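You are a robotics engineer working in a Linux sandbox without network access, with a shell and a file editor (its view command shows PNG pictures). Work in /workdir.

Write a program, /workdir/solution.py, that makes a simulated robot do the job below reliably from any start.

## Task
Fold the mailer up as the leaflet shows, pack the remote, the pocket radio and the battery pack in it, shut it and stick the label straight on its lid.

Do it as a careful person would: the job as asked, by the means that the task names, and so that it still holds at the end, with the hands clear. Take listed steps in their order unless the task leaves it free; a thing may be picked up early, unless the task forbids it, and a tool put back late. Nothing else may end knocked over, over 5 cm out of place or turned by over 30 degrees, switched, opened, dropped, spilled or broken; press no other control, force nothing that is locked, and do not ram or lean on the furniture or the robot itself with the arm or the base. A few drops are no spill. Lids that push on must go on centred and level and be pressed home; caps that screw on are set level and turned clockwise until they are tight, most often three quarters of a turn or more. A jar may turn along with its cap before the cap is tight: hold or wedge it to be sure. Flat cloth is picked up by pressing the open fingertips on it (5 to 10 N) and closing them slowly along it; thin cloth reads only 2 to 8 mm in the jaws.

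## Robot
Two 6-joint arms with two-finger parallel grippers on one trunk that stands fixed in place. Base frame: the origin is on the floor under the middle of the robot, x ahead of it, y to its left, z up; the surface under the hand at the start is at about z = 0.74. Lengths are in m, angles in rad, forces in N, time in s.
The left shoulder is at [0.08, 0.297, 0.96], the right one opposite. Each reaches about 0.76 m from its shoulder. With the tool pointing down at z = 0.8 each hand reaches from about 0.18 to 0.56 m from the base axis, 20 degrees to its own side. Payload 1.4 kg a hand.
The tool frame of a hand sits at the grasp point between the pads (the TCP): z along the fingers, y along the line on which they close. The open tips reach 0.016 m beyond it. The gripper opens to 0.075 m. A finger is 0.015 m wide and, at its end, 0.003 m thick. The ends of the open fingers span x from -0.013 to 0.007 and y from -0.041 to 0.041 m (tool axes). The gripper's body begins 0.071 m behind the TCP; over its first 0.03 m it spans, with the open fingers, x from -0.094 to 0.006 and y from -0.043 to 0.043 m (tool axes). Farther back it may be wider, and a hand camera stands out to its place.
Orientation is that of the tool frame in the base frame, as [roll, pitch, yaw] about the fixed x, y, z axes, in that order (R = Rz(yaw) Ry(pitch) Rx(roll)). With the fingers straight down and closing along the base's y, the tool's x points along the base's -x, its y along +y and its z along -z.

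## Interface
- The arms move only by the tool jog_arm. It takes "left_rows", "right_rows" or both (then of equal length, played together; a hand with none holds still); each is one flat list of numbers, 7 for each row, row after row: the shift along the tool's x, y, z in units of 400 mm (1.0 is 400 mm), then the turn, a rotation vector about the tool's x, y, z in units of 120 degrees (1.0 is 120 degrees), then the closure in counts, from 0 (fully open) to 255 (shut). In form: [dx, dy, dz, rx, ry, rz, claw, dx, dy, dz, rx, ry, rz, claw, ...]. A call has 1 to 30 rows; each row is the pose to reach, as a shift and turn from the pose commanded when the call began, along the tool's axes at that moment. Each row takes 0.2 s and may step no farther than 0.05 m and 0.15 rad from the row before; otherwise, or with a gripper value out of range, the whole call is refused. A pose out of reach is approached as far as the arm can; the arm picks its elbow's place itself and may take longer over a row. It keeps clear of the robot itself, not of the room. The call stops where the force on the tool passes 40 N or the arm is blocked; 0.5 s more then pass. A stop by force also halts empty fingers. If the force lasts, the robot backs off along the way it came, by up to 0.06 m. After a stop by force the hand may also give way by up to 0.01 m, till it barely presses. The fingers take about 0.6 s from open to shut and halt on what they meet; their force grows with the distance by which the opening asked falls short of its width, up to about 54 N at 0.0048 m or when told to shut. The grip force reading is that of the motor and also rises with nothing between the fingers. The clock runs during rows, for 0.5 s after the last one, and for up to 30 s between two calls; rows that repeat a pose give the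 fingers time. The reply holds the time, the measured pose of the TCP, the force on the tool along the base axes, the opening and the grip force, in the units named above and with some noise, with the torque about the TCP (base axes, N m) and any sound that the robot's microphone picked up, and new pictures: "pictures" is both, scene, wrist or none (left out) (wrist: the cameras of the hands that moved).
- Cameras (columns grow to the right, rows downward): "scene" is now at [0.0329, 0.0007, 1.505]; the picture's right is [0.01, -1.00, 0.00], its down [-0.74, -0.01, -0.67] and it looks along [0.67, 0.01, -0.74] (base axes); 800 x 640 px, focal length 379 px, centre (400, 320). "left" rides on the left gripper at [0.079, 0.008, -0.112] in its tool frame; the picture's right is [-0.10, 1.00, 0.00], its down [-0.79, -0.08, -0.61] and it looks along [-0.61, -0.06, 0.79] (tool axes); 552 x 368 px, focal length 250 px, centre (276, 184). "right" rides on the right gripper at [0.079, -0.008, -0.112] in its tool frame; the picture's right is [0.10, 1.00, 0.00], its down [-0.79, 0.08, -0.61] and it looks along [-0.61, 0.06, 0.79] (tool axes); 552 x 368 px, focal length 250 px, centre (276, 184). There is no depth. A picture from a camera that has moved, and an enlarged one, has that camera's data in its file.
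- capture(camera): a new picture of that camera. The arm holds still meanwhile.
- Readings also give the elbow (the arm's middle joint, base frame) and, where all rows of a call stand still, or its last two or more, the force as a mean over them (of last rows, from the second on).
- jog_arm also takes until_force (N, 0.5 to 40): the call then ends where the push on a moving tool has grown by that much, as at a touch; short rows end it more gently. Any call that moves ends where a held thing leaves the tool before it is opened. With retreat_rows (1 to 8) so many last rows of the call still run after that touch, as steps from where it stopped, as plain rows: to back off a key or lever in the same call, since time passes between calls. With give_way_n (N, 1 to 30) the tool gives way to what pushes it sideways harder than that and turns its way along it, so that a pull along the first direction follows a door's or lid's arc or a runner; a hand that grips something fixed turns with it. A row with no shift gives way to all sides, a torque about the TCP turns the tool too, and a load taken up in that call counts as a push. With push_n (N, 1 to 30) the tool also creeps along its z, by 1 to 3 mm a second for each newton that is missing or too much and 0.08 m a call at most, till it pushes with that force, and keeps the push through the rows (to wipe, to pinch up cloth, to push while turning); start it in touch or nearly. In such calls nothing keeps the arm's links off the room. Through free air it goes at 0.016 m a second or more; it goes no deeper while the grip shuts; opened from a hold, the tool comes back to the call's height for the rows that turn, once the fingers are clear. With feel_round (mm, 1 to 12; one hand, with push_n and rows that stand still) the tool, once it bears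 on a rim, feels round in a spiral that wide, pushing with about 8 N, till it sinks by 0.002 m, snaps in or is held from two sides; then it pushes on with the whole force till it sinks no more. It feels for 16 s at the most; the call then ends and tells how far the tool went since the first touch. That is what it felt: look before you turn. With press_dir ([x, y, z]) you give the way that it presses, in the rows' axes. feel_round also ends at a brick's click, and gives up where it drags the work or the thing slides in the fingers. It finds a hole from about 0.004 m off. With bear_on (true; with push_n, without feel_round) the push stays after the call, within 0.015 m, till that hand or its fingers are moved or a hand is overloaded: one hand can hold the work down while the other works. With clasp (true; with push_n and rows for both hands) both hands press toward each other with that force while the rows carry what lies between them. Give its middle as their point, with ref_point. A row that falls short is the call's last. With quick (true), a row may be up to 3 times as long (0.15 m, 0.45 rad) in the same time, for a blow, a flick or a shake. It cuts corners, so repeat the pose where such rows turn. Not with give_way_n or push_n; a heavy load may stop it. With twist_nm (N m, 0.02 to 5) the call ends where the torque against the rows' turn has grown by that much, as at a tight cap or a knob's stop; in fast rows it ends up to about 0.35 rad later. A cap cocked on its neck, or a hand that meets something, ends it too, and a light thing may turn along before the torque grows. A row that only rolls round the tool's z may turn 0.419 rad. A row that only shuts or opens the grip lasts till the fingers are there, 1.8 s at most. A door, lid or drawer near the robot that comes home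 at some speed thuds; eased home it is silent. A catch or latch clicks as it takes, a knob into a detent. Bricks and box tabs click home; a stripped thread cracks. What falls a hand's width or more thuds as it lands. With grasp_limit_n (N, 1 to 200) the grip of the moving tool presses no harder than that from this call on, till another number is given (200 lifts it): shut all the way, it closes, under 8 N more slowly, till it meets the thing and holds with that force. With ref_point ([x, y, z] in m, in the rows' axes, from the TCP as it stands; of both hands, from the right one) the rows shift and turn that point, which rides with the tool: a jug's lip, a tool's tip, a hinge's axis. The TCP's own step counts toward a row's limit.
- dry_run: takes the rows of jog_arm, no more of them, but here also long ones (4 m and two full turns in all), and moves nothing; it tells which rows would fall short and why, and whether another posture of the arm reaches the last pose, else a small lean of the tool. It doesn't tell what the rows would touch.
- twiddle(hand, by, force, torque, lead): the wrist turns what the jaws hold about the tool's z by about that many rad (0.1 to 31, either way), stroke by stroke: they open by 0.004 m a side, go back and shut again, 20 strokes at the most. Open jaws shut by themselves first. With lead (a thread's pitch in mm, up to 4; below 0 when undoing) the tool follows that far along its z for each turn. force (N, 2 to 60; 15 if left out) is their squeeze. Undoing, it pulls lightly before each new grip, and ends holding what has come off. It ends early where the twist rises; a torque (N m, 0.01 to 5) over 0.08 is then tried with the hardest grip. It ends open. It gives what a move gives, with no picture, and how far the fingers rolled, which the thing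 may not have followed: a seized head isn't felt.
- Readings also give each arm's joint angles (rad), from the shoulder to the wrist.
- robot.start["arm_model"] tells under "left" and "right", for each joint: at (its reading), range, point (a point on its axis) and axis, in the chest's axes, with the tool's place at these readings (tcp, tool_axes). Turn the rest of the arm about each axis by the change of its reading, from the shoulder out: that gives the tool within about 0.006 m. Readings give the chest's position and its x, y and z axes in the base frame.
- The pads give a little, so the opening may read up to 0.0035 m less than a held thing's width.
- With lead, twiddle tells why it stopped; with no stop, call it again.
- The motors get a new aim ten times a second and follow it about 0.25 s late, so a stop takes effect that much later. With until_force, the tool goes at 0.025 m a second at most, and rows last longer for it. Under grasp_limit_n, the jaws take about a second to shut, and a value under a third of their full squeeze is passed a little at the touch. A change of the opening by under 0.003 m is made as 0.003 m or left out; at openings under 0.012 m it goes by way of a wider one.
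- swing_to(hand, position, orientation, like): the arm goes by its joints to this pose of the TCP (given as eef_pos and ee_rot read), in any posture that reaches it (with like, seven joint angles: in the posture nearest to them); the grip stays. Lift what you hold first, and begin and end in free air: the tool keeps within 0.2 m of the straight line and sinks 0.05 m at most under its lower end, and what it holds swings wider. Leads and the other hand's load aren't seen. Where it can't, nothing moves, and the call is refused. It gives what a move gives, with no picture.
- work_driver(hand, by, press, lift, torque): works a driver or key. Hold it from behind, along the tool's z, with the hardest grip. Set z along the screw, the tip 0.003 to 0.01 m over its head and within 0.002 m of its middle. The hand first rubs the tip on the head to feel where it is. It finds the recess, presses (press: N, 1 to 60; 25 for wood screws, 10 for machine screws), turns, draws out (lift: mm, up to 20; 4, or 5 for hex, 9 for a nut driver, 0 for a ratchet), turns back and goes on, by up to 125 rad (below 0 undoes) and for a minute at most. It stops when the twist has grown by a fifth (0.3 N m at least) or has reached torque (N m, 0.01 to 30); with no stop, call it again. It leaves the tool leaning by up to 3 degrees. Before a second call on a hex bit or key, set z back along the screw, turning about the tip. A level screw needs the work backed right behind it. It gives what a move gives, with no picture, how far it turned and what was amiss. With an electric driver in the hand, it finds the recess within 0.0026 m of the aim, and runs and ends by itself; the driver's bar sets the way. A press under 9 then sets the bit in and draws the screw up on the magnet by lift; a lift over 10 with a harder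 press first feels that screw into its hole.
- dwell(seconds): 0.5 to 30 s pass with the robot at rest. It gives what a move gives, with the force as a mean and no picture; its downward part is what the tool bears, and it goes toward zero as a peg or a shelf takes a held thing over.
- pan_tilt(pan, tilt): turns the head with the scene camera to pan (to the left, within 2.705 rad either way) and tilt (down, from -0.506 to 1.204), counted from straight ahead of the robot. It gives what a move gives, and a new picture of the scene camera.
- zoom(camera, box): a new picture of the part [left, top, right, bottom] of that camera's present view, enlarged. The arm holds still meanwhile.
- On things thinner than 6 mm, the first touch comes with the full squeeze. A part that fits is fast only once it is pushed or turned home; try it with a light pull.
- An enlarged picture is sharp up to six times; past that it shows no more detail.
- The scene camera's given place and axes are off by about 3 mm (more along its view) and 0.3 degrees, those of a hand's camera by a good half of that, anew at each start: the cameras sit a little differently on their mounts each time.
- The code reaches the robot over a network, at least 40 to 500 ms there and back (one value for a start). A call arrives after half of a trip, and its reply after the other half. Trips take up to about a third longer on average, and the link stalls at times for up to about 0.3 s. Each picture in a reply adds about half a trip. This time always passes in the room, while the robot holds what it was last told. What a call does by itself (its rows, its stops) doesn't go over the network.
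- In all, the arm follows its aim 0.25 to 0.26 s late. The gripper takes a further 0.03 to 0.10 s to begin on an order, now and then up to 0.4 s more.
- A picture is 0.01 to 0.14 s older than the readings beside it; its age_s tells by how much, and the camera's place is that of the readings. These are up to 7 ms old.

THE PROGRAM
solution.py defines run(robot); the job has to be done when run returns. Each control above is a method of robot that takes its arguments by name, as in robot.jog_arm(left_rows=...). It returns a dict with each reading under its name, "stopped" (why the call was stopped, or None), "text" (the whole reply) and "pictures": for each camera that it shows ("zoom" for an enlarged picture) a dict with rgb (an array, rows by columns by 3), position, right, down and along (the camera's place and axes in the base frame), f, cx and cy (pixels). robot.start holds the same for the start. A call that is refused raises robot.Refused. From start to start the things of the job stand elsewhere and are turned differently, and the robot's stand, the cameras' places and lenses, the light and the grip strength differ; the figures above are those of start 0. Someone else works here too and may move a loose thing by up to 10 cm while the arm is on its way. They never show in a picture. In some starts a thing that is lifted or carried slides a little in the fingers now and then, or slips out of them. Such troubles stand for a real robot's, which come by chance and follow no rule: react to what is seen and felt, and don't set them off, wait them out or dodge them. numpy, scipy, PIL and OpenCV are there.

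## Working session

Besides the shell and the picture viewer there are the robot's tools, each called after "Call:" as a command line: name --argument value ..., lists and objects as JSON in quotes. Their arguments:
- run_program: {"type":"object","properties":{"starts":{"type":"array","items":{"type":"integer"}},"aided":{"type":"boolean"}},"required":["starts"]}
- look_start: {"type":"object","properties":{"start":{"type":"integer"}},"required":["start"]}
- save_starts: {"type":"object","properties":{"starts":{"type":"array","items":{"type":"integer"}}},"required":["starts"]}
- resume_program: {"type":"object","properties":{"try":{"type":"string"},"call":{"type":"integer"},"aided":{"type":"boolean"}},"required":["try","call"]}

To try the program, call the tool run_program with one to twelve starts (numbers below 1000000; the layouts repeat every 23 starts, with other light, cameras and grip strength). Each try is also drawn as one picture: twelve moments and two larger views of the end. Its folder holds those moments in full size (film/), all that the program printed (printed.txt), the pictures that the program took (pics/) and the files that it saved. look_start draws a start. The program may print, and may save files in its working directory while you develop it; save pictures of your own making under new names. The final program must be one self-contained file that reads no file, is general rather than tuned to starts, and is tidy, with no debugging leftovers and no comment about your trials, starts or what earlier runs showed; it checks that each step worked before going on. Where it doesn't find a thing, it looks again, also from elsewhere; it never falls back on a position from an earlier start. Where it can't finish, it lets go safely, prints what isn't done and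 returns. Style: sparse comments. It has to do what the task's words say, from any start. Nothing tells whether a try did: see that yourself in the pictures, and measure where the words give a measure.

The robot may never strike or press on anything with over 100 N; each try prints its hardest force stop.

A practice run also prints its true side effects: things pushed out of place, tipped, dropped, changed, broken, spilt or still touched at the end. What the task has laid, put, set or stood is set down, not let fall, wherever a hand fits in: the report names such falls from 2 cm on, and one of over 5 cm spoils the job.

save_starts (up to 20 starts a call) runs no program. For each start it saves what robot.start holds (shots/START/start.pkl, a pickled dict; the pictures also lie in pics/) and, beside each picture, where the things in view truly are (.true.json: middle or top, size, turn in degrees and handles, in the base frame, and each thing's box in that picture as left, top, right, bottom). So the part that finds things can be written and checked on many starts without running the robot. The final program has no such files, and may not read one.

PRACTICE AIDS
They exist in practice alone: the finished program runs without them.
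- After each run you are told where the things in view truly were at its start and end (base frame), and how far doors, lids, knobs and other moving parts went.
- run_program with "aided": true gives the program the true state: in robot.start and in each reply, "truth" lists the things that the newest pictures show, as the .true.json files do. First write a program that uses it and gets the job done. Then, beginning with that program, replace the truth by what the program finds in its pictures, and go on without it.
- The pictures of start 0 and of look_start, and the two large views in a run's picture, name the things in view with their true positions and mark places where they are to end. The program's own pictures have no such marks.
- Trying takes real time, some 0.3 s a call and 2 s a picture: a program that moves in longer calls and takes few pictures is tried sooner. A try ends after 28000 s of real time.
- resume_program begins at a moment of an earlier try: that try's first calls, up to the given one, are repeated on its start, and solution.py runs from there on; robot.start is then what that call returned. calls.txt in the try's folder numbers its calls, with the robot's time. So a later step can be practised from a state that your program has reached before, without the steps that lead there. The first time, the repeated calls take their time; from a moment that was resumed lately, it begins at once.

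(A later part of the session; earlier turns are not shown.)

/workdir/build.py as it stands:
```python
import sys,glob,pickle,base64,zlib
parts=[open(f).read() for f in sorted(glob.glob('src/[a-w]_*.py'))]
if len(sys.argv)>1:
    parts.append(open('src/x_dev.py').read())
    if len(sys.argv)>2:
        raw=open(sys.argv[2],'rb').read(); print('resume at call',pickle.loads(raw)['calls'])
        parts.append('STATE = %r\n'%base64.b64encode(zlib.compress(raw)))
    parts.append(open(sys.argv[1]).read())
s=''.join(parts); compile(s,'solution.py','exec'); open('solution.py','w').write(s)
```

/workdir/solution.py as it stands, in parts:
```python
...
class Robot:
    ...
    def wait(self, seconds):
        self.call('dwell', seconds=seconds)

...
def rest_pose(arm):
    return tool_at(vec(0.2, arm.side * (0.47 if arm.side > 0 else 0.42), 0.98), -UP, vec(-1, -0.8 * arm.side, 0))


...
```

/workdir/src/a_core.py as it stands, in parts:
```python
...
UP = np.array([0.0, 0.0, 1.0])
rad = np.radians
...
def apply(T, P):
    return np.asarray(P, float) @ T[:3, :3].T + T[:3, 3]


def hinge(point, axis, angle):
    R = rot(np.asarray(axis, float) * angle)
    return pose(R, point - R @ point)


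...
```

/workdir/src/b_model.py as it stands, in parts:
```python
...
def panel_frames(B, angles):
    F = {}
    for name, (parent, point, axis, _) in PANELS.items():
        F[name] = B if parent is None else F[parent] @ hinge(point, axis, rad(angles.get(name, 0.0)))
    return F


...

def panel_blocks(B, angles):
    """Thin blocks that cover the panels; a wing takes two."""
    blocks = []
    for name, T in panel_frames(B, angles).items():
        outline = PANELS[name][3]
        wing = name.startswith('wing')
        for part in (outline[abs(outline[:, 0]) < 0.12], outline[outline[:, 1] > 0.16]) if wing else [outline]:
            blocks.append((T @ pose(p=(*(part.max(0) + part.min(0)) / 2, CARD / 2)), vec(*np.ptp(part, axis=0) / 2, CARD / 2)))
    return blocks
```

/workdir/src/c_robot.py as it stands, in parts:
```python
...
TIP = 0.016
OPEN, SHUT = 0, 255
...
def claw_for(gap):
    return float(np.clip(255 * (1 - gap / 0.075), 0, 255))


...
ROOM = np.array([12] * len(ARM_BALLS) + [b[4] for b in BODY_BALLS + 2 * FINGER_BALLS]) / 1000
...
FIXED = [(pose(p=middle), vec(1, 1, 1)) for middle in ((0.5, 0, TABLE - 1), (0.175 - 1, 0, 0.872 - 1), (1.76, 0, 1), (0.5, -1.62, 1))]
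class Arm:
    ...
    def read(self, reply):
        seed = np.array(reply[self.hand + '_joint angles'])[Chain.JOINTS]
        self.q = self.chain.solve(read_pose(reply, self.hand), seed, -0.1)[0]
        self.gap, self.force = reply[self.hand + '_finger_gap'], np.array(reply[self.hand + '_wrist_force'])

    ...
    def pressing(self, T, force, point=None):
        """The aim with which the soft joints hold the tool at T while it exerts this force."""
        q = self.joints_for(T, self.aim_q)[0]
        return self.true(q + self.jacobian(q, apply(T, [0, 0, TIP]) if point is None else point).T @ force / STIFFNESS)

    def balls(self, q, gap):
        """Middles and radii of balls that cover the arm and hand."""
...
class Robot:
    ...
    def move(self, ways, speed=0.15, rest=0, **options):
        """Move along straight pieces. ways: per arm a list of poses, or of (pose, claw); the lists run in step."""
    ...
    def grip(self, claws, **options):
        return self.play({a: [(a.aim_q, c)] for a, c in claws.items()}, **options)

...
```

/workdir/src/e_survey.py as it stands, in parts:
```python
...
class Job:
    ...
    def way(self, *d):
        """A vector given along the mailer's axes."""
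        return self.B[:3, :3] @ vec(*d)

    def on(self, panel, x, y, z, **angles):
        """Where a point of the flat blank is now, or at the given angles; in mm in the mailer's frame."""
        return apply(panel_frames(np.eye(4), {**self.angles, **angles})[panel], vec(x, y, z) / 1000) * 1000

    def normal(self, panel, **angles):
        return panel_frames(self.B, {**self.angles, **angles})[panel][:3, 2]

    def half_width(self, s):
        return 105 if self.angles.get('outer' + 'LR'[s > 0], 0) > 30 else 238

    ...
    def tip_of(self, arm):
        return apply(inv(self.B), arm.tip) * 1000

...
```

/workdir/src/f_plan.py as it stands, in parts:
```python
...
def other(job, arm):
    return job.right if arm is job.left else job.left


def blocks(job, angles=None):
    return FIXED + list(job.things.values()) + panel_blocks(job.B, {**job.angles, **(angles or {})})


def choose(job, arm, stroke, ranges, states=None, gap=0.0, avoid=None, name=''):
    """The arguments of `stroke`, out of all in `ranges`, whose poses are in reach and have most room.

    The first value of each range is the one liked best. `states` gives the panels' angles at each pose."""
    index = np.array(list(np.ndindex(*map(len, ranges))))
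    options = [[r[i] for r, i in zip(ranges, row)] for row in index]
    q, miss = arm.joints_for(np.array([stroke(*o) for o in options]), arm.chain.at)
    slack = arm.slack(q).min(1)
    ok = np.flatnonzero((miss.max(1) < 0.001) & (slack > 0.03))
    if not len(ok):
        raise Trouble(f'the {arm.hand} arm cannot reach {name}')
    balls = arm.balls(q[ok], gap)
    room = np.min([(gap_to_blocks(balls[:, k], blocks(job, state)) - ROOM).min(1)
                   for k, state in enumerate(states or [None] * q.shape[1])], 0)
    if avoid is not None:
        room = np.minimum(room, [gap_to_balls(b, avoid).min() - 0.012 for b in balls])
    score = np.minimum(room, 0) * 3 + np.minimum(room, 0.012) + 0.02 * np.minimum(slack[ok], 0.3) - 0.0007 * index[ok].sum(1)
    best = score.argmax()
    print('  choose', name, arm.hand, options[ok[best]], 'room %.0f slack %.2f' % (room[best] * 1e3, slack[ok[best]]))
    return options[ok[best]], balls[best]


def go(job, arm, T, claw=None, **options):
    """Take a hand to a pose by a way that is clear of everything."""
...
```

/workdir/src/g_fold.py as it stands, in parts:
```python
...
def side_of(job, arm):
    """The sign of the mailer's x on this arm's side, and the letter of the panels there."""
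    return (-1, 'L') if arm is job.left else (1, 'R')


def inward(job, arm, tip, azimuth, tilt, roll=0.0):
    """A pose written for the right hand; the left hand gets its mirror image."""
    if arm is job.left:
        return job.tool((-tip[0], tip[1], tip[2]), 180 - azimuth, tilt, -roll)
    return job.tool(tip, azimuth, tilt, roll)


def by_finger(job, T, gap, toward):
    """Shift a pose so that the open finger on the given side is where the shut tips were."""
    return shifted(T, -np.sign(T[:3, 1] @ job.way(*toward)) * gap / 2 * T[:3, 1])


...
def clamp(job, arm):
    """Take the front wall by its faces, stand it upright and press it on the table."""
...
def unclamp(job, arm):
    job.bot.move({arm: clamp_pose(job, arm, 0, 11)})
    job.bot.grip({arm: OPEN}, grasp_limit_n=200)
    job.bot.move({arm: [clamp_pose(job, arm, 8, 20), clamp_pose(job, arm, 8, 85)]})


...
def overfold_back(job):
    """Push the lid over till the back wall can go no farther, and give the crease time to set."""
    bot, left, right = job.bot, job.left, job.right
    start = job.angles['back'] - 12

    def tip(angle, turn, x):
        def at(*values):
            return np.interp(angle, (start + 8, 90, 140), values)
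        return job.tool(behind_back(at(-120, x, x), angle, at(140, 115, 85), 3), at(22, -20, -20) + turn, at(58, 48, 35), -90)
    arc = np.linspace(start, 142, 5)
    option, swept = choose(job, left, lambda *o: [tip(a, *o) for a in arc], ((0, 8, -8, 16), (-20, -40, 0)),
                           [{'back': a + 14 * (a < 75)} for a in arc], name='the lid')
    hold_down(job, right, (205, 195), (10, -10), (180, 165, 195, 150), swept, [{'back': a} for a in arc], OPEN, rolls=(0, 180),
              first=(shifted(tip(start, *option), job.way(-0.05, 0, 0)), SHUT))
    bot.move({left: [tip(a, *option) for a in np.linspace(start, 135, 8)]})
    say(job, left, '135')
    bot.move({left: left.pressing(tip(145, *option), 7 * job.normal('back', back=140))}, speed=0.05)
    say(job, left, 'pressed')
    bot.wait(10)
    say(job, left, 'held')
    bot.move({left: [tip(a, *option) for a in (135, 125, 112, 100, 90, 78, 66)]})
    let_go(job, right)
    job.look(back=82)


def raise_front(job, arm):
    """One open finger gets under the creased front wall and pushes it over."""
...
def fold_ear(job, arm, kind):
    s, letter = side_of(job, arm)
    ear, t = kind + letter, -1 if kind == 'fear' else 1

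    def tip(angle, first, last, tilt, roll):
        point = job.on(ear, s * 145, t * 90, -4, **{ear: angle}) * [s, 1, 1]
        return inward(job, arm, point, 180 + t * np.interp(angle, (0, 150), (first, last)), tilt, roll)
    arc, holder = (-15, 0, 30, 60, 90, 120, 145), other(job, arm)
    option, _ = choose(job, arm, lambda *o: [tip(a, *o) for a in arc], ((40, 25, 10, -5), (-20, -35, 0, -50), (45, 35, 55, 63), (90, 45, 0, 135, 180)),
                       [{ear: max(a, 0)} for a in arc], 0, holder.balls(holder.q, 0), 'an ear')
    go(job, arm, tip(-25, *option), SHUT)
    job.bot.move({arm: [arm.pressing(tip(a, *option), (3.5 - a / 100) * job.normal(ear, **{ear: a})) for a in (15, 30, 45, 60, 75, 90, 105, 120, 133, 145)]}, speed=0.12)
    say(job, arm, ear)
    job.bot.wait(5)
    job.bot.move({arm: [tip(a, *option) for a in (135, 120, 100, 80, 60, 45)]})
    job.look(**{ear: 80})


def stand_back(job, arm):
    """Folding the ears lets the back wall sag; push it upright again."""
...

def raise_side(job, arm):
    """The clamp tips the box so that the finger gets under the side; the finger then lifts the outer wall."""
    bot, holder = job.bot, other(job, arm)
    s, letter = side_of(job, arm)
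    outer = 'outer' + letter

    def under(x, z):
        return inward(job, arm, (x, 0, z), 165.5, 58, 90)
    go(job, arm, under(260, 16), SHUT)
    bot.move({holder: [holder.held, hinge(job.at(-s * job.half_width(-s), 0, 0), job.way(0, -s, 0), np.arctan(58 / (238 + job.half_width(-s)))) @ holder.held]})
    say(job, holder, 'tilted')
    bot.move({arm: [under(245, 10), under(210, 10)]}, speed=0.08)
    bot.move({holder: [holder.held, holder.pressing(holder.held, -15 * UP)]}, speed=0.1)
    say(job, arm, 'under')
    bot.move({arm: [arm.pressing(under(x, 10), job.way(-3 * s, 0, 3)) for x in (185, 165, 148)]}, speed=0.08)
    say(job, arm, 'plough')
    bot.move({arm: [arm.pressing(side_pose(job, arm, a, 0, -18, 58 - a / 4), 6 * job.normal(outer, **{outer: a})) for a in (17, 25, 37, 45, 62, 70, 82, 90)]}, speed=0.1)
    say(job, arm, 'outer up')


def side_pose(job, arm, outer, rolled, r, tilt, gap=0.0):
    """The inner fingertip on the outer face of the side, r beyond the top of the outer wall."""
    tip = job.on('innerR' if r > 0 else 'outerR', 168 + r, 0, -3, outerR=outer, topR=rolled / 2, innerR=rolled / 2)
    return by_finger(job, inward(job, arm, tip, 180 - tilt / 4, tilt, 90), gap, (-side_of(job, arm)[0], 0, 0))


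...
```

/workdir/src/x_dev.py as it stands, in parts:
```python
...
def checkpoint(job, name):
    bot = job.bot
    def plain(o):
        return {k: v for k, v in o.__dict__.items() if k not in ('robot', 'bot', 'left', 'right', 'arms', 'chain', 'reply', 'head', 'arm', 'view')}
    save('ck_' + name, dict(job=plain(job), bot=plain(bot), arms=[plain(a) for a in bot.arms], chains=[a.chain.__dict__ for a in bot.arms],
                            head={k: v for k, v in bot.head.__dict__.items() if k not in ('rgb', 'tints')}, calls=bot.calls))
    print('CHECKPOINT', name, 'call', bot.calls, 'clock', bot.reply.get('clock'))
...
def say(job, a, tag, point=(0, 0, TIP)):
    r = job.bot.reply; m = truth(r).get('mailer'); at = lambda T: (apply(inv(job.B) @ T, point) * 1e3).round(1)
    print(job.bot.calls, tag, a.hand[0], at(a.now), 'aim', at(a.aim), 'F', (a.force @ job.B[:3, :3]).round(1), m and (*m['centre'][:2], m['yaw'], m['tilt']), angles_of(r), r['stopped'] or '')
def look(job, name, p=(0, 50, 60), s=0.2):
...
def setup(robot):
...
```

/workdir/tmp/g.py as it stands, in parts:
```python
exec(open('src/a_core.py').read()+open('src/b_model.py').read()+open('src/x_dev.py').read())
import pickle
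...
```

View /workdir/runs/035_start5/sheet.png

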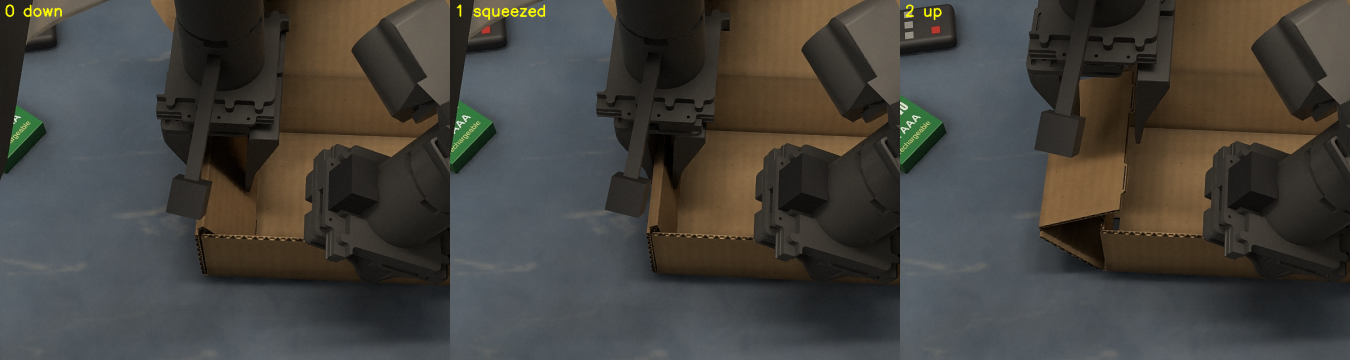

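```bash
cd /workdir; python3 - <<'E'
s=open('src/g_fold.py').read()
i=s.index('def raise_side(')
s=s[:i]+'''def side_pose(job, arm, tip, tilt, gap, y, lean):
    """The hand leans toward the robot, clear of the lid; `tip` is the inner fingertip."""
    T = inward(job, arm, (tip[0], y, tip[2]), 180, tilt, 90)
    T = hinge(apply(T, [0, 0, TIP]), job.way(1, 0, 0), rad(lean)) @ T
    return by_finger(job, T, gap, (-side_of(job, arm)[0], 0, 0))


def on_side(job, outer, rolled, r):
    """A point on the outer face of the side, r beyond the top of the outer wall."""
    return job.on('innerR' if r > 0 else 'outerR', 168 + r, 0, -3, outerR=outer, topR=min(rolled, 90), innerR=max(rolled - 90, 0))


ROLL = ((5, 15, 35, 0), (10, 40, 32, 0), (35, 42, 22, 0), (55, 42, 12, 0.02), (75, 42, 3, 0.05), (95, 42, 0, 0.056), (115, 42, 0, 0.052), (135, 42, 0, 0.042))


def raise_side(job, arm):
    """The clamp tips the box so that the finger gets under the side; the finger then lifts the outer wall."""
    bot, holder = job.bot, other(job, arm)
    s, letter = side_of(job, arm)
    outer = 'outer' + letter

    def stroke(*place):
        return ([side_pose(job, arm, (x, 0, 10), 58, 0, *place) for x in (245, 148)] + [side_pose(job, arm, on_side(job, 90, 0, -18), 35, 0, *place)]
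                + [side_pose(job, arm, on_side(job, 90, a, r), tilt, gap, *place) for a, r, tilt, gap in ROLL[1::3]])
    upright = {'back': 90, outer: 0}
    place, _ = choose(job, arm, stroke, ((-15, -25, -35), (20, 12, 28)), [{**upright, outer: 40}] * 2 + [upright] * 4, 0.03, holder.balls(holder.q, 0), 'the side')

    def under(x, z):
        return side_pose(job, arm, (x, 0, z), 58, 0, *place)
    go(job, arm, under(260, 16), SHUT)
    bot.move({holder: [holder.held, hinge(job.at(-s * job.half_width(-s), 0, 0), job.way(0, -s, 0), np.arctan(58 / (238 + job.half_width(-s)))) @ holder.held]})
    say(job, holder, 'tilted')
    bot.move({arm: [under(245, 10), under(210, 10)]}, speed=0.08)
    bot.move({holder: [holder.held, holder.pressing(holder.held, -15 * UP)]}, speed=0.1)
    say(job, arm, 'under')
    bot.move({arm: [arm.pressing(under(x, 10), job.way(-3 * s, 0, 3)) for x in (185, 165, 148)]}, speed=0.08)
    say(job, arm, 'plough')
    bot.move({arm: [arm.pressing(side_pose(job, arm, on_side(job, a, 0, -18), 58 - a / 4, 0, *place), 6 * job.normal(outer, **{outer: a}))
                    for a in (17, 25, 37, 45, 62, 70, 82, 90)]}, speed=0.1)
    say(job, arm, 'outer up')
    job.place = place


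def roll_side(job, arm):
    bot, place = job.bot, job.place
    s, letter = side_of(job, arm)
    for rolled, r, tilt, gap in ROLL:
        push = 5 * job.normal('inner' + letter, **{'outer' + letter: 90, 'top' + letter: 0, 'inner' + letter: min(rolled, 90)}) * (1 + max(rolled - 90, 0) / 40)
        bot.move({arm: (arm.pressing(side_pose(job, arm, on_side(job, 90, rolled, r), tilt, gap, *place), push), claw_for(gap))}, speed=0.05)
        say(job, arm, f'roll {rolled}')
        if rolled in (75,): look(job, f'roll {rolled}', (s * 80, 0, 50), 0.12)
    checkpoint(job, 'straddle' + letter)
    z = job.tip_of(arm)[2]
    bot.move({arm: (arm.pressing(side_pose(job, arm, (100, 0, z - 5), 0, 0, *place), -10 * UP), SHUT)}, speed=0.03, rest=8)
    say(job, arm, f'squeezed {arm.gap}')
    look(job, 'squeezed', (s * 80, 0, 50), 0.12)
    bot.move({arm: side_pose(job, arm, (100, 0, z), 0, 0, *place)})
    bot.grip({arm: claw_for(0.04)})
    say(job, arm, f'open {arm.gap}')
    bot.move({arm: side_pose(job, arm, (100, 0, 100), 0, 0, *place)})
    job.look(**{'outer' + letter: 90, 'top' + letter: 90, 'inner' + letter: 90, 'back': 90})
'''
open('src/g_fold.py','w').write(s)
E
cat > tmp/e29.py <<'E'
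def run(robot):
    setup(robot)
    raise_side(job,L); checkpoint(job,'outerL')
    roll_side(job,L); checkpoint(job,'sideL')
E
python3 build.py tmp/e29.py runs/034_start5/ck_stood.pkl; python3 tmp/fake.py -v 2>&1 | grep -E "<<<|FAKE|Error|Trouble|choose|sim time|go |line|call"|cut -c1-150
```

```text
resume at call 127
  choose the side left [-15, 28] room -18 slack 0.46
   call 128 rows 8 zbody L 8 R 30  jmargin L 0.45 R 0.95 clear [221.  84.] 
   call 129 rows 4 zbody L 8 R 16  jmargin L 0.45 R 0.87 clear [261. 113.] 
   call 130 rows 5 zbody L 3 R 54  jmargin L 0.46 R 0.87 clear [232. 109.] 
   call 131 rows 5 zbody L 5 R -6  jmargin L 0.49 R 0.90 clear [214. 105.] 
   call 132 rows 7 zbody L 8 R -6  jmargin L 0.44 R 0.90 clear [155. 105.] 
   call 133 rows 8 zbody L 26 R -6  jmargin L 0.56 R 0.90 clear [93. 89.] 
CHECKPOINT outerL call 133 clock 12.5
   call 134 rows 3 zbody L 88 R -6  jmargin L 0.94 R 0.90 clear [93. 88.] 
   call 135 rows 3 zbody L 116 R -6  jmargin L 0.97 R 0.90 clear [93. 89.] 
   call 136 rows 4 zbody L 119 R -6  jmargin L 1.02 R 0.90 clear [76. 82.] 
   call 137 rows 4 zbody L 102 R -6  jmargin L 1.11 R 0.90 clear [60. 75.] 
   call 138 rows 3 zbody L 88 R -6  jmargin L 1.07 R 0.90 clear [47. 69.] 
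   call 140 rows 2 zbody L 72 R -6  jmargin L 1.05 R 0.90 clear [47. 64.] 
   call 141 rows 3 zbody L 50 R -6  jmargin L 1.07 R 0.90 clear [43. 57.] 
   call 142 rows 2 zbody L 33 R -6  jmargin L 1.10 R 0.90 clear [37. 52.] 
CHECKPOINT straddleL call 142 clock 24.0
   call 143 rows 15 zbody L -4 R -6  jmargin L 1.14 R 0.90 clear [37. 53.] 
   call 145 rows 2 zbody L 20 R -6  jmargin L 1.16 R 0.90 clear [43. 67.] 
   call 146 rows 1 zbody L 36 R -6  jmargin L 1.18 R 0.90 clear [47. 77.] 
   call 147 rows 4 zbody L 59 R -6  jmargin L 0.98 R 0.90 clear [59. 76.] 
CHECKPOINT sideL call 148 clock 32.2
sim time 32.2
```

```bash
cd /workdir; python3 - <<'E'
s=open('src/b_model.py').read()
s=s.replace('''def panel_blocks(B, angles):
    """Thin blocks that cover the panels; a wing takes two."""
    blocks = []
    for name, T in panel_frames(B, angles).items():
''','''def panel_blocks(B, angles, skip=()):
    """Thin blocks that cover the panels; a wing takes two."""
    blocks = []
    for name, T in panel_frames(B, angles).items():
        if name in skip:
            continue
''')
open('src/b_model.py','w').write(s)
s=open('src/f_plan.py').read()
s=s.replace('''def blocks(job, angles=None):
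    return FIXED + list(job.things.values()) + panel_blocks(job.B, {**job.angles, **(angles or {})})''','''def blocks(job, angles=None, skip=()):
    return FIXED + list(job.things.values()) + panel_blocks(job.B, {**job.angles, **(angles or {})}, skip)''')
s=s.replace("avoid=None, name=''):","avoid=None, name='', skip=()):").replace("blocks(job, state)) - ROOM","blocks(job, state, skip)) - ROOM")
open('src/f_plan.py','w').write(s)
s=open('src/g_fold.py').read()
s=s.replace("""    upright = {'back': 90, outer: 0}
    place, _ = choose(job, arm, stroke, ((-15, -25, -35), (20, 12, 28)), [{**upright, outer: 40}] * 2 + [upright] * 4, 0.03, holder.balls(holder.q, 0), 'the side')
""","""    place, _ = choose(job, arm, stroke, ((-15, -25, -35), (12, 20, 28)), [{'back': 90}] * 6, 0.03, holder.balls(holder.q, 0), 'the side',
                      [n + letter for n in ('outer', 'top', 'inner', 'fear', 'bear')])
""")
open('src/g_fold.py','w').write(s)
E
python3 build.py tmp/e29.py runs/034_start5/ck_stood.pkl; python3 tmp/fake.py 2>&1 | grep -E "<<<|FAKE|Error|Trouble|choose|sim time|go |line"|cut -c1-150
```

```text
resume at call 127
  choose the side left [-35, 20] room 6 slack 0.49
sim time 31.8
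```

Call:
resume_program --try "034_start5" --call 127 --aided true

```text
start 5: the program ran to its end; ended at 362 s after 21 calls; force stops 0; side effects: parcel front is still touched; picture: runs/036_start5/film.png
truly, at the start (base frame, m): mailer middle [0.365, -0.052, 0.741], turned -82.0 degrees; remote middle [0.586, 0.256, 0.748], turned 99.0 degrees; mailer inside top [0.369, -0.051, 0.743], turned -82.0 degrees; pocket radio middle [0.322, 0.414, 0.749], turned 83.0 degrees; battery pack middle [0.488, 0.218, 0.748], turned -44.0 degrees; label middle [0.594, -0.294, 0.815], turned -107.0 degrees; mailer front wall middle [0.27, -0.065, 0.741], turned to 0.0 degrees (shut 90.0, open 0.0); mailer right front ear middle [0.289, -0.192, 0.741], turned to -0.0 degrees (shut 90.0, open 0.0); mailer right outer wall middle [0.384, -0.186, 0.741], turned to 0.0 degrees (shut 90.0, open 0.0); mailer back wall middle [0.461, -0.038, 0.741], turned to -0.0 degrees (shut 90.0, open 0.0); mailer right wall top middle [0.389, -0.222, 0.741], turned to 0.0 degrees (shut 90.0, open 0.0); mailer left front ear middle [0.253, 0.062, 0.741], turned to -0.0 degrees (shut 90.0, open 0.0); mailer left outer wall middle [0.346, 0.083, 0.741], turned to 0.0 degrees (shut 90.0, open 0.0); mailer right back ear middle [0.477, -0.166, 0.741], turned to 0.0 degrees (shut 90.0, open 0.0); mailer right inner wall middle [0.394, -0.257, 0.741], turned to 0.0 degrees (shut 90.0, open 0.0); mailer left wall top middle [0.341, 0.119, 0.741], turned to 0.0 degrees (shut 90.0, open 0.0)
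truly, at the end (base frame, m): mailer middle [0.42, -0.046, 0.742], turned -93.0 degrees; mailer inside top [0.424, -0.047, 0.743], turned -93.0 degrees; pocket radio middle [0.322, 0.414, 0.749], turned 83.0 degrees; battery pack middle [0.487, 0.222, 0.748], turned -36.0 degrees; label middle [0.594, -0.294, 0.815], turned -107.0 degrees; mailer front wall middle [0.356, -0.043, 0.774], turned to 89.8 degrees (shut 90.0, open 0.0); mailer left inner wall middle [0.426, 0.069, 0.813], turned to 62.9 degrees (shut 90.0, open 0.0); mailer right front ear middle [0.38, -0.146, 0.773], turned to 87.7 degrees (shut 90.0, open 0.0); mailer left front ear middle [0.39, 0.055, 0.773], turned to 89.4 degrees (shut 90.0, open 0.0); mailer left wall top middle [0.427, 0.098, 0.796], turned to 39.2 degrees (shut 90.0, open 0.0); mailer left outer wall middle [0.426, 0.077, 0.767], turned to 51.1 degrees (shut 90.0, open 0.0); mailer left back ear middle [0.464, 0.055, 0.776], turned to 83.9 degrees (shut 90.0, open 0.0); mailer left lid wing middle [0.499, 0.066, 0.87], turned to 10.6 degrees (shut 90.0, open 0.0); mailer right outer wall middle [0.414, -0.182, 0.742], turned to 0.7 degrees (shut 90.0, open 0.0); mailer back wall middle [0.488, -0.05, 0.774], turned to 83.3 degrees (shut 90.0, open 0.0); mailer lid middle [0.498, -0.05, 0.868], turned to 0.9 degrees (shut 90.0, open 0.0)
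truly, parts that move: mailer front wall turns from 90 (shut) to 0 (open) degrees: 0 at the start, 0 to 92.1 on the way, 89.8 at the end; mailer right front ear turns from 90 (shut) to 0 (open) degrees: -0 at the start, -0 to 153.9 on the way, 87.7 at the end; mailer right outer wall turns from 90 (shut) to 0 (open) degrees: 0 at the start, 0 to 4.9 on the way, 0.7 at the end; mailer back wall turns from 90 (shut) to 0 (open) degrees: -0 at the start, -0 to 92.1 on the way, 83.3 at the end; mailer right wall top turns from 90 (shut) to 0 (open) degrees: 0 at the start, -0.4 to 0.2 on the way, 0.2 at the end; mailer left front ear turns from 90 (shut) to 0 (open) degrees: -0 at the start, -0 to 152.9 on the way, 89.4 at the end; mailer left outer wall turns from 90 (shut) to 0 (open) degrees: 0 at the start, 0 to 90.4 on the way, 51.1 at the end; mailer right back ear turns from 90 (shut) to 0 (open) degrees: 0 at the start, -7.1 to 128.8 on the way, 74.5 at the end
-38.  114.7] aim [-83.1 -39.7 113.9] F [-0.2  0.1 -0.9] (0.42, -0.047, -93.0, 0) {'front': 90, 'innerL': 8, 'topL': 10, 'fearR': 88, 'fearL': 90, 'outerL': 90, 'bearL': 90, 'wingL': 11, 'bearR': 74} 
136 roll 35 l [-72.6 -39.  105.5] aim [-69.6 -41.9 101.8] F [-3.5 -1.3  0.2] (0.42, -0.047, -93.0, 0) {'front': 90, 'innerL': 17, 'topL': 20, 'fearR': 88, 'fearL': 90, 'outerL': 90, 'bearL': 90, 'wingL': 11, 'bearR': 74} 
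137 roll 55 l [-69.2 -38.2  92.7] aim [-73.5 -42.6  84.2] F [-3.4 -3.5  2.9] (0.42, -0.047, -93.0, 0) {'front': 90, 'innerL': 19, 'topL': 40, 'fearL': 90, 'fearR': 88, 'outerL': 90, 'bearL': 91, 'wingL': 11, 'bearR': 74} 
138 roll 75 l [-78.4 -37.8  76. ] aim [-88.4 -43.8  68.1] F [-2.2 -1.5  2.7] (0.42, -0.047, -93.0, 0) {'front': 90, 'innerL': 19, 'topL': 68, 'fearL': 89, 'outerL': 85, 'fearR': 88, 'bearL': 89, 'wingL': 11, 'bearR': 74} 
139 LOOK 0 roll 75 {'front': 90, 'innerL': 19, 'topL': 68, 'fearL': 89, 'outerL': 85, 'fearR': 88, 'bearL': 89, 'wingL': 11, 'bearR': 74}
140 roll 95 l [-82.5 -38.3  65.3] aim [-96.7 -46.3  52.1] F [1.2 0.  5.7] (0.42, -0.047, -93.0, 0) {'front': 90, 'innerL': 26, 'fearL': 89, 'topL': 76, 'outerL': 84, 'fearR': 88, 'bearL': 89, 'bearR': 74, 'wingL': 11} 
141 roll 115 l [-85.2 -39.4  43.5] aim [-100.1  -52.    33.5] F [2.7 4.6 2. ] (0.42, -0.047, -93.0, 0) {'front': 90, 'fearL': 89, 'topL': 74, 'innerL': 54, 'outerL': 88, 'fearR': 88, 'bearL': 89, 'bearR': 74, 'back': 82} 
142 roll 135 l [-88.6 -42.1  29.9] aim [-104.7  -57.9   16.5] F [1.2 0.6 5.6] (0.42, -0.047, -93.0, 0) {'fearL': 90, 'front': 90, 'innerL': 76, 'outerL': 88, 'topL': 72, 'fearR': 88, 'bearL': 89, 'bearR': 74, 'back': 82} 
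CHECKPOINT straddleL call 142 clock 355.4
143 squeezed 0.0086 l [-97.5 -39.9  23.8] aim [-114.3  -57.4   -0.8] F [ 2.9  1.6 12.2] (0.42, -0.047, -93.0, 0) {'fearL': 90, 'front': 89, 'innerL': 111, 'outerL': 90, 'topL': 69, 'fearR': 88, 'bearL': 90, 'bearR': 74, 'back': 83} 
144 LOOK 1 squeezed {'fearL': 90, 'front': 89, 'innerL': 111, 'outerL': 90, 'topL': 69, 'fearR': 88, 'bearL': 90, 'bearR': 74, 'back': 83}
146 open 0.0397 l [-96.  -38.1  26.6] aim [-100.   -35.    29.9] F [ 1.9  0.1 -1.2] (0.42, -0.046, -93.0, 0) {'fearL': 90, 'front': 90, 'outerL': 89, 'innerL': 97, 'topL': 62, 'fearR': 88, 'bearL': 89, 'bearR': 74, 'back': 83} 
148 LOOK 2 outerL topL innerL back {'front': 90, 'innerL': 63, 'fearR': 88, 'fearL': 89, 'topL': 39, 'outerL': 51, 'bearL': 84, 'wingL': 11, 'bearR': 74}
CHECKPOINT sideL call 148 clock None
```

```bash
cd /workdir; python3 - <<'E'
s=open('src/g_fold.py').read()
s=s.replace("return np.interp(angle, (start + 8, 90, 140), values)","return np.interp(angle, (start + 8, 90, 150), values)")
s=s.replace("at(140, 115, 85), 3), at(22, -20, -20) + turn, at(58, 48, 35), -90)","at(140, 115, 70), 3), at(22, -20, -20) + turn, at(58, 48, 25), -90)")
s=s.replace("arc = np.linspace(start, 142, 5)","arc = np.linspace(start, 160, 6)")
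s=s.replace("""    bot.move({left: left.pressing(tip(145, *option), 7 * job.normal('back', back=140))}, speed=0.05)
    say(job, left, 'pressed')
    bot.wait(10)
    say(job, left, 'held')
    bot.move({left: [tip(a, *option) for a in (135, 125, 112, 100, 90, 78, 66)]})
""","""    bot.move({left: [left.pressing(tip(a, *option), 10 * job.normal('back', back=a)) for a in (145, 163)]}, speed=0.05)
    say(job, left, 'pressed')
    bot.wait(3)
    say(job, left, 'held')
    bot.wait(7)
    say(job, left, 'held')
    bot.move({left: [tip(a, *option) for a in (155, 140, 125, 112, 100, 90, 78, 66)]})
""")
s=s.replace("""    arc, holder = (-15, 0, 30, 60, 90, 120, 145), other(job, arm)""","""    first = min(job.angles.get(ear, 0), 0) - 25
    arc, holder = (first, 0, 30, 60, 90, 120, 145), other(job, arm)""")
s=s.replace("[{ear: max(a, 0)} for a in arc], 0, holder","[{ear: max(a, first + 25)} for a in arc], 0, holder")
s=s.replace("go(job, arm, tip(-25, *option), SHUT)","go(job, arm, tip(first, *option), SHUT)")
s=s.replace("for a in (15, 30, 45, 60, 75, 90, 105, 120, 133, 145)]}, speed=0.12)","for a in np.linspace(first + 30, 145, 10)]}, speed=0.12)")
open('src/g_fold.py','w').write(s)
E
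cat > tmp/e30.py <<'E'
def run(robot):
    setup(robot)
    overfold_back(job); checkpoint(job,'back2')
    raise_front(job,L); checkpoint(job,'walls')
    go(job,R,rest_pose(R))
    clamp(job,L)
    for k in ('fear','bear'): fold_ear(job,R,k)
    go(job,R,rest_pose(R)); unclamp(job,L); go(job,L,rest_pose(L)); job.look(); checkpoint(job,'earsR')
    clamp(job,R)
    for k in ('fear','bear'): fold_ear(job,L,k)
    checkpoint(job,'earsL')
    stand_back(job,L); checkpoint(job,'stood')
    raise_side(job,L); checkpoint(job,'outerL')
    roll_side(job,L); checkpoint(job,'sideL')
E
cat > tmp/fk.sh <<'E'
#!/bin/bash
# build, dry-run with the gap checks disabled, build again
python3 build.py "$@" >/dev/null; sed -i -E "s/if not 0\.[0-9]+ < arm\.gap < [0-9.]+:/if False:/" solution.py
python3 tmp/fake.py 2>&1 | grep -E "<<<|FAKE|Error|Trouble|choose|sim time|go |, line"|cut -c1-150; python3 build.py "$@"
E
chmod +x tmp/fk.sh; tmp/fk.sh tmp/e30.py runs/033_start5/ck_back1.pkl
```

```text
  choose the lid left [0, -40] room -5 slack 0.27
  choose a place to hold the mailer right [205, 10, 180, 35, 0] room 21 slack 0.36
  choose the front wall left [20, 35, 0] room 11 slack 0.74
  choose a place to hold the mailer right [70, -30, 160, 35, 60] room -4 slack 0.85
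  choose the front wall left [20, 35, 0] room 11 slack 0.74
  choose a place to hold the mailer right [70, 10, 160, 45, 0] room -9 slack 0.81
   call 88 rows 5 zbody L 70 R -13  jmargin L 0.80 R 0.76 clear [ 1. 75.] <<<<<<
  choose an ear right [25, 0, 45, 135] room 6 slack 0.43
  choose an ear right [-5, -35, 63, 45] room -5 slack 0.48
  choose an ear left [25, 0, 45, 135] room 1 slack 0.32
  choose an ear left [10, -35, 63, 90] room -0 slack 0.44
  choose the lid left [165, 40, 90, 75] room -4 slack 0.72
  choose the side left [-25, 20] room 6 slack 0.49
sim time 213.10000000000005
resume at call 61
```

Call:
resume_program --try "033_start5" --call 61 --aided true

```text
start 5: the program ran to its end; ended at 382 s after 90 calls; force stops 0; side effects: parcel front is still touched; parcel left inner is still touched; picture: runs/037_start5/film.png
truly, at the start (base frame, m): mailer middle [0.365, -0.052, 0.741], turned -82.0 degrees; remote middle [0.586, 0.256, 0.748], turned 99.0 degrees; mailer inside top [0.369, -0.051, 0.743], turned -82.0 degrees; pocket radio middle [0.322, 0.414, 0.749], turned 83.0 degrees; battery pack middle [0.488, 0.218, 0.748], turned -44.0 degrees; label middle [0.594, -0.294, 0.815], turned -107.0 degrees; mailer front wall middle [0.27, -0.065, 0.741], turned to 0.0 degrees (shut 90.0, open 0.0); mailer right front ear middle [0.289, -0.192, 0.741], turned to -0.0 degrees (shut 90.0, open 0.0); mailer right outer wall middle [0.384, -0.186, 0.741], turned to 0.0 degrees (shut 90.0, open 0.0); mailer back wall middle [0.461, -0.038, 0.741], turned to -0.0 degrees (shut 90.0, open 0.0); mailer right wall top middle [0.389, -0.222, 0.741], turned to 0.0 degrees (shut 90.0, open 0.0); mailer left front ear middle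 [0.253, 0.062, 0.741], turned to -0.0 degrees (shut 90.0, open 0.0); mailer left outer wall middle [0.346, 0.083, 0.741], turned to 0.0 degrees (shut 90.0, open 0.0); mailer right back ear middle [0.477, -0.166, 0.741], turned to 0.0 degrees (shut 90.0, open 0.0); mailer right inner wall middle [0.394, -0.257, 0.741], turned to 0.0 degrees (shut 90.0, open 0.0); mailer left wall top middle [0.341, 0.119, 0.741], turned to 0.0 degrees (shut 90.0, open 0.0)
truly, at the end (base frame, m): mailer middle [0.438, -0.027, 0.741], turned -92.0 degrees; remote middle [0.563, 0.269, 0.748], turned 88.0 degrees; pocket radio middle [0.322, 0.414, 0.749], turned 83.0 degrees; battery pack middle [0.509, 0.238, 0.748], turned -38.0 degrees; label middle [0.594, -0.294, 0.815], turned -107.0 degrees; mailer front wall middle [0.374, -0.024, 0.774], turned to 89.8 degrees (shut 90.0, open 0.0); mailer left inner wall middle [0.442, 0.061, 0.83], turned to 45.7 degrees (shut 90.0, open 0.0); mailer left wall top middle [0.443, 0.088, 0.809], turned to 20.0 degrees (shut 90.0, open 0.0); mailer left front ear middle [0.407, 0.074, 0.773], turned to 91.1 degrees (shut 90.0, open 0.0); mailer right front ear middle [0.398, -0.133, 0.773], turned to 74.1 degrees (shut 90.0, open 0.0); mailer left outer wall middle [0.443, 0.082, 0.774], turned to 79.3 degrees (shut 90.0, open 0.0); mailer left lid wing middle [0.513, 0.074, 0.869], turned to 60.3 degrees (shut 90.0, open 0.0); mailer left back ear middle [0.489, 0.073, 0.78], turned to 85.6 degrees (shut 90.0, open 0.0); mailer right outer wall middle [0.433, -0.163, 0.742], turned to 0.6 degrees (shut 90.0, open 0.0); mailer back wall middle [0.513, -0.03, 0.773], turned to 71.7 degrees (shut 90.0, open 0.0); mailer right wall top middle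 [0.431, -0.199, 0.742], turned to 0.1 degrees (shut 90.0, open 0.0)
truly, parts that move: mailer front wall turns from 90 (shut) to 0 (open) degrees: 0 at the start, 0 to 122.1 on the way, 89.8 at the end; mailer right front ear turns from 90 (shut) to 0 (open) degrees: -0 at the start, -0 to 157 on the way, 74.1 at the end; mailer right outer wall turns from 90 (shut) to 0 (open) degrees: 0 at the start, -0.1 to 5.3 on the way, 0.6 at the end; mailer back wall turns from 90 (shut) to 0 (open) degrees: -0 at the start, -1.1 to 159.6 on the way, 71.7 at the end; mailer right wall top turns from 90 (shut) to 0 (open) degrees: 0 at the start, -0.4 to 1 on the way, 0.1 at the end; mailer left front ear turns from 90 (shut) to 0 (open) degrees: -0 at the start, -0 to 155.6 on the way, 91.1 at the end; mailer left outer wall turns from 90 (shut) to 0 (open) degrees: 0 at the start, 0 to 91.1 on the way, 79.3 at the end; mailer right back ear turns from 90 (shut) to 0 (open) degrees: 0 at the start, -68.9 to 146.1 on the way, 85 at the end
: 78, 'bearR': 85, 'back': 66} 
139 roll 35 l [-96.  -45.8  93.6] aim [-69.2 -44.4 100.6] F [-8.2 -2.   2.2] (0.438, -0.027, -92.0, 0) {'front': 90, 'innerL': 2, 'topL': 7, 'fearL': 92, 'fearR': 74, 'outerL': 90, 'bearL': 91, 'wingL': 94, 'bearR': 85, 'back': 65} 
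140 roll 55 l [-97.9 -44.9  89.1] aim [-73.5 -45.4  82.7] F [-8.1 -3.7  7.7] (0.438, -0.027, -92.0, 0) {'front': 90, 'innerL': 9, 'topL': 22, 'fearL': 103, 'outerL': 91, 'fearR': 74, 'bearL': 94, 'bearR': 85, 'wingL': 122, 'back': 65} 
141 roll 75 l [-102.8  -44.8   78.9] aim [-88.8 -47.   66.4] F [-3.9 -1.9  8.1] (0.438, -0.027, -92.0, 0) {'front': 90, 'topL': 35, 'fearL': 108, 'innerL': 41, 'outerL': 91, 'fearR': 74, 'bearL': 97, 'wingL': 60, 'bearR': 85, 'back': 66} 
142 LOOK 9 roll 75 {'front': 90, 'topL': 35, 'fearL': 108, 'innerL': 41, 'outerL': 91, 'fearR': 74, 'bearL': 97, 'wingL': 60, 'bearR': 85, 'back': 66}
143 roll 95 l [-106.   -45.    75.5] aim [-97.3 -50.2  50.1] F [-8.7 -8.  13.4] (0.438, -0.027, -92.0, 0) {'front': 90, 'topL': 26, 'fearL': 109, 'innerL': 67, 'outerL': 91, 'fearR': 74, 'bearL': 95, 'bearR': 85, 'wingL': 60, 'back': 66} 
144 roll 115 l [-104.6  -45.3   73.6] aim [-101.   -57.5   30.7] F [-6.5 -6.4 23.7] (0.438, -0.027, -92.0, 0) {'front': 90, 'topL': 22, 'fearL': 113, 'innerL': 74, 'outerL': 91, 'fearR': 74, 'bearL': 95, 'bearR': 85, 'wingL': 60, 'back': 66} 
145 roll 135 l [-100.6  -46.4   68.4] aim [-105.9  -65.2   13.1] F [-4.9 -5.9 28.6] (0.438, -0.027, -92.0, 0) {'front': 90, 'topL': 20, 'fearL': 114, 'innerL': 79, 'outerL': 91, 'fearR': 74, 'bearL': 94, 'bearR': 85, 'wingL': 60, 'back': 66} 
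CHECKPOINT straddleL call 145 clock 374.4
146 squeezed 0.0 l [-96.9 -41.2  75.1] aim [-114.5  -62.9   33.3] F [ 0.6 -3.1 16.2] (0.438, -0.027, -92.0, 0) {'front': 90, 'topL': 30, 'fearL': 91, 'innerL': 58, 'outerL': 90, 'fearR': 74, 'bearL': 95, 'wingL': 60, 'bearR': 85, 'back': 67} 
147 LOOK 10 squeezed {'front': 90, 'topL': 30, 'fearL': 91, 'innerL': 58, 'outerL': 90, 'fearR': 74, 'bearL': 95, 'wingL': 60, 'bearR': 85, 'back': 67}
149 open 0.04 l [-103.3  -37.5   76.5] aim [-100.   -35.    68.4] F [-1.  -1.5  2.9] (0.438, -0.027, -92.0, 0) {'front': 90, 'topL': 31, 'fearL': 91, 'innerL': 58, 'outerL': 90, 'fearR': 74, 'bearL': 94, 'wingL': 60, 'bearR': 85, 'back': 69} 
151 LOOK 11 outerL topL innerL back {'front': 90, 'innerL': 46, 'topL': 20, 'fearL': 91, 'fearR': 74, 'outerL': 79, 'wingL': 60, 'bearL': 86, 'bearR': 85, 'back': 72}
CHECKPOINT sideL call 151 clock None
```

```bash
cd /workdir; grep -v "^139\|^14\|^15\|CHECK" runs/037_start5/printed.txt | cut -c1-270
```

```text
  choose the lid left [0, -40] room -5 slack 0.27
  choose a place to hold the mailer right [205, 10, 180, 35, 0] room 21 slack 0.36
64 hold r [207.    6.6   4.2] aim [220.8 -25.2 -29.5] F [ 0.8  0.5 19.2] (0.397, -0.042, -87.0, 0) {'wingL': 10} 
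65 135 l [-32.6  18.5  69.7] aim [-40.    8.7  59.6] F [-2.1 -2.5  1.5] (0.397, -0.042, -87.0, 0) {'lid': 6, 'back': 136, 'wingL': 10, 'bearR': -2, 'front': 18} 
66 pressed l [-39.5  -4.2  39.3] aim [-60.9 -23.9 -11.4] F [-0.9  4.9 14.4] (0.397, -0.042, -87.0, 0) {'back': 145, 'lid': 35, 'wingL': 10, 'bearR': -15, 'bearL': -15, 'front': 18} 
67 held l [-39.9  -7.1  35. ] aim [-60.9 -23.9 -11.4] F [-1.2  3.1 13.5] (0.397, -0.042, -87.0, 0) {'back': 149, 'lid': 30, 'wingL': 10, 'bearL': -31, 'bearR': -31, 'front': 18} 
68 held l [-40.  -11.6  24.8] aim [-60.9 -23.9 -11.4] F [0.9 2.  9.7] (0.397, -0.042, -87.0, 0) {'back': 160, 'lid': 20, 'bearL': -69, 'wingL': 10, 'front': 18, 'bearR': -69} 
71 LOOK 0 back {'wingL': 10, 'bearL': -33, 'bearR': -33, 'lid': 16, 'back': 99}
  choose the front wall left [25, 20, 0] room -5 slack 0.79
  choose a place to hold the mailer right [70, -40, 200, 45, 180] room -15 slack 0.83
76 hold r [ 73.4 -42.    9.5] aim [100.5 -58.9 -51.1] F [-2.8 -3.1 28.2] (0.397, -0.042, -87.0, 0) {'front': 18, 'bearR': -33, 'back': 99, 'lid': 16} 
78 front 95 l [-18.  -23.3  64.3] aim [-15.9   1.8  80.1] F [-2.9 -6.   0.3] (0.415, -0.04, -92.0, 1) {'front': 73, 'lid': 16, 'back': 99, 'bearR': -33, 'wingL': 10} 
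82 LOOK 1 front {'front': 40, 'bearR': -33, 'back': 98, 'lid': 16}
  choose the front wall left [15, 50, 10] room -31 slack 0.90
  choose a place to hold the mailer right [70, 10, 160, 45, 90] room -15 slack 0.93
85 hold r [73.1  6.9  0.6] aim [106.3 -30.7 -54.6] F [ 2.9  0.2 19.9] (0.42, -0.021, -86.0, 0) {'front': 40, 'bearR': -33, 'back': 96, 'lid': 15} 
  ! 87 jog_arm ['the left forearm leant on something, up to 9 N']
87 front 140 l [-47.3  15.7  58.6] aim [-49.6  22.8  39.7] F [-4.6 -7.9  6.8] (0.431, -0.02, -92.0, 0) {'front': 121, 'lid': 27, 'back': 81, 'bearR': -33, 'wingL': 10} 
  ! 88 dwell ['the left forearm leant on something, up to 8 N']
  ! 89 jog_arm ['the left forearm leant on something, up to 5 N']
91 LOOK 2 front {'front': 70, 'bearR': -33, 'back': 86, 'lid': 15}
95 clamped 0.0022 l [-18.3 -61.   10.7] aim [-20. -64.  10.] F [1.3 0.7 0.9] (0.434, -0.022, -92.0, 0) {'front': 89, 'back': 86, 'lid': 14, 'bearL': -33, 'wingL': 10} 
  choose an ear right [25, 0, 45, 135] room 2 slack 0.41
98 fearR r [ 65.2 -38.7  28.2] aim [ 62.8 -43.5  28.4] F [ 0.7 -0.2  1.7] (0.434, -0.022, -92.0, 0) {'fearR': 157, 'front': 89, 'back': 86, 'bearR': -33, 'lid': 14} 
101 LOOK 3 fearR {'front': 89, 'fearR': 92, 'bearR': -33, 'back': 86}
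  choose an ear right [-5, -50, 55, 0] room -8 slack 0.63
103 bearR r [66.2 41.4 34.2] aim [61.6 43.3 38.7] F [ 3.  -2.9  0.7] (0.434, -0.022, -92.0, 1) {'bearR': 146, 'front': 90, 'fearR': 92, 'back': 77, 'wingR': 125, 'lid': 11} 
106 LOOK 4 bearR {'front': 89, 'bearR': 85, 'fearR': 74, 'wingR': 60, 'back': 81}
112 LOOK 5  {'fearR': 74, 'wingR': 60}
115 clamped 0.0019 r [ 17.7 -63.5  10.5] aim [ 20. -64.  10.] F [-0.1 -0.5  0.2] (0.439, -0.024, -92.0, 0) {'front': 89, 'fearR': 74, 'bearR': 85, 'back': 83, 'lid': 12, 'wingR': 60} 
  choose an ear left [40, 0, 45, 135] room 3 slack 0.28
118 fearL l [-63.8 -39.5  28.6] aim [-62.1 -43.5  28. ] F [-1.2 -4.1  1.9] (0.438, -0.024, -92.0, 0) {'fearL': 155, 'front': 90, 'fearR': 74, 'bearR': 85, 'bearL': -31, 'back': 83, 'wingL': 10} 
121 LOOK 6 fearL {'front': 90, 'fearL': 91, 'fearR': 74, 'bearL': -31, 'bearR': 85, 'back': 83, 'wingL': 10}
  choose an ear left [-5, -35, 63, 90] room -5 slack 0.25
123 bearL l [-66.5  40.1  33.8] aim [-66.   43.9  35.5] F [-1.4 -1.4  2. ] (0.438, -0.024, -92.0, 0) {'bearL': 143, 'front': 90, 'fearL': 91, 'fearR': 74, 'back': 78, 'wingL': 10, 'lid': 12, 'bearR': 85} 
126 LOOK 7 bearL {'front': 90, 'bearL': 83, 'fearL': 91, 'fearR': 74, 'wingL': 10, 'bearR': 85, 'back': 78}
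  choose the lid left [165, 50, 45, 75] room 1 slack 0.36
128 back upright l [-81.9  51.2 143.9] aim [-75.   38.3 147.8] F [-0.3  6.4 -0.7] (0.438, -0.024, -92.0, 0) {'front': 90, 'wingL': 18, 'fearR': 74, 'lid': 13, 'flap': -4, 'bearL': 83, 'bearR': 85, 'fearL': 91, 'back': 92, 'wingR': 60} 
130 LOOK 8 back {'front': 90, 'fearR': 74, 'wingL': 11, 'bearR': 85, 'fearL': 91, 'back': 92, 'lid': 13, 'wingR': 60, 'bearL': 83}
  choose the side left [-35, 28] room 1 slack 0.46
132 tilted r [ 24.1 -64.3  31.7] aim [ 22.4 -65.   32.3] F [-3.1  3.  -0.8] (0.437, -0.027, -92.0, 8) {'front': 84, 'fearR': 74, 'bearR': 85, 'fearL': 91, 'outerR': 5, 'back': 92, 'lid': 13, 'wingR': 60} 
134 under l [-210.5  -36.     9.8] aim [-210.  -35.   10.] F [-1.2  1.2 -1. ] (0.438, -0.026, -92.0, 0) {'front': 90, 'innerL': 6, 'topL': 6, 'fearR': 74, 'outerL': 11, 'bearR': 85, 'fearL': 91, 'back': 91, 'bearL': 83, 'lid': 13} 
135 plough l [-140.2  -34.5   25.7] aim [-136.7  -36.8   25.4] F [-3.3  2.3 -0.1] (0.438, -0.026, -92.0, 0) {'front': 90, 'topL': 12, 'outerL': 40, 'fearL': 91, 'innerL': 8, 'fearR': 74, 'bearL': 85, 'bearR': 85, 'back': 89, 'wingL': 11} 
136 outer up l [-105.9  -34.5   51. ] aim [-84.8 -40.4  60.8] F [-4.9  4.  -2.3] (0.438, -0.026, -92.0, 0) {'front': 90, 'fearL': 91, 'topL': -6, 'outerL': 85, 'innerL': -5, 'fearR': 74, 'bearL': 88, 'wingL': 56, 'bearR': 85, 'back': 72} 
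137 roll 5 l [-108.6  -43.1   71.2] aim [-88.2 -40.6  90.1] F [-3.5  0.1 -4.4] (0.438, -0.027, -92.0, 1) {'front': 91, 'topL': -4, 'innerL': -5, 'fearL': 91, 'outerL': 85, 'fearR': 74, 'bearL': 88, 'wingL': 59, 'bearR': 85, 'back': 70} 
138 roll 10 l [-102.9  -46.5   94.4] aim [-82.6 -41.3 113.1] F [-5.5 -5.9 -2.3] (0.438, -0.027, -92.0, 0) {'front': 90, 'innerL': -3, 'fearL': 91, 'fearR': 74, 'outerL': 90, 'bearL': 90, 'wingL': 78, 'bearR': 85, 'back': 66} 
```

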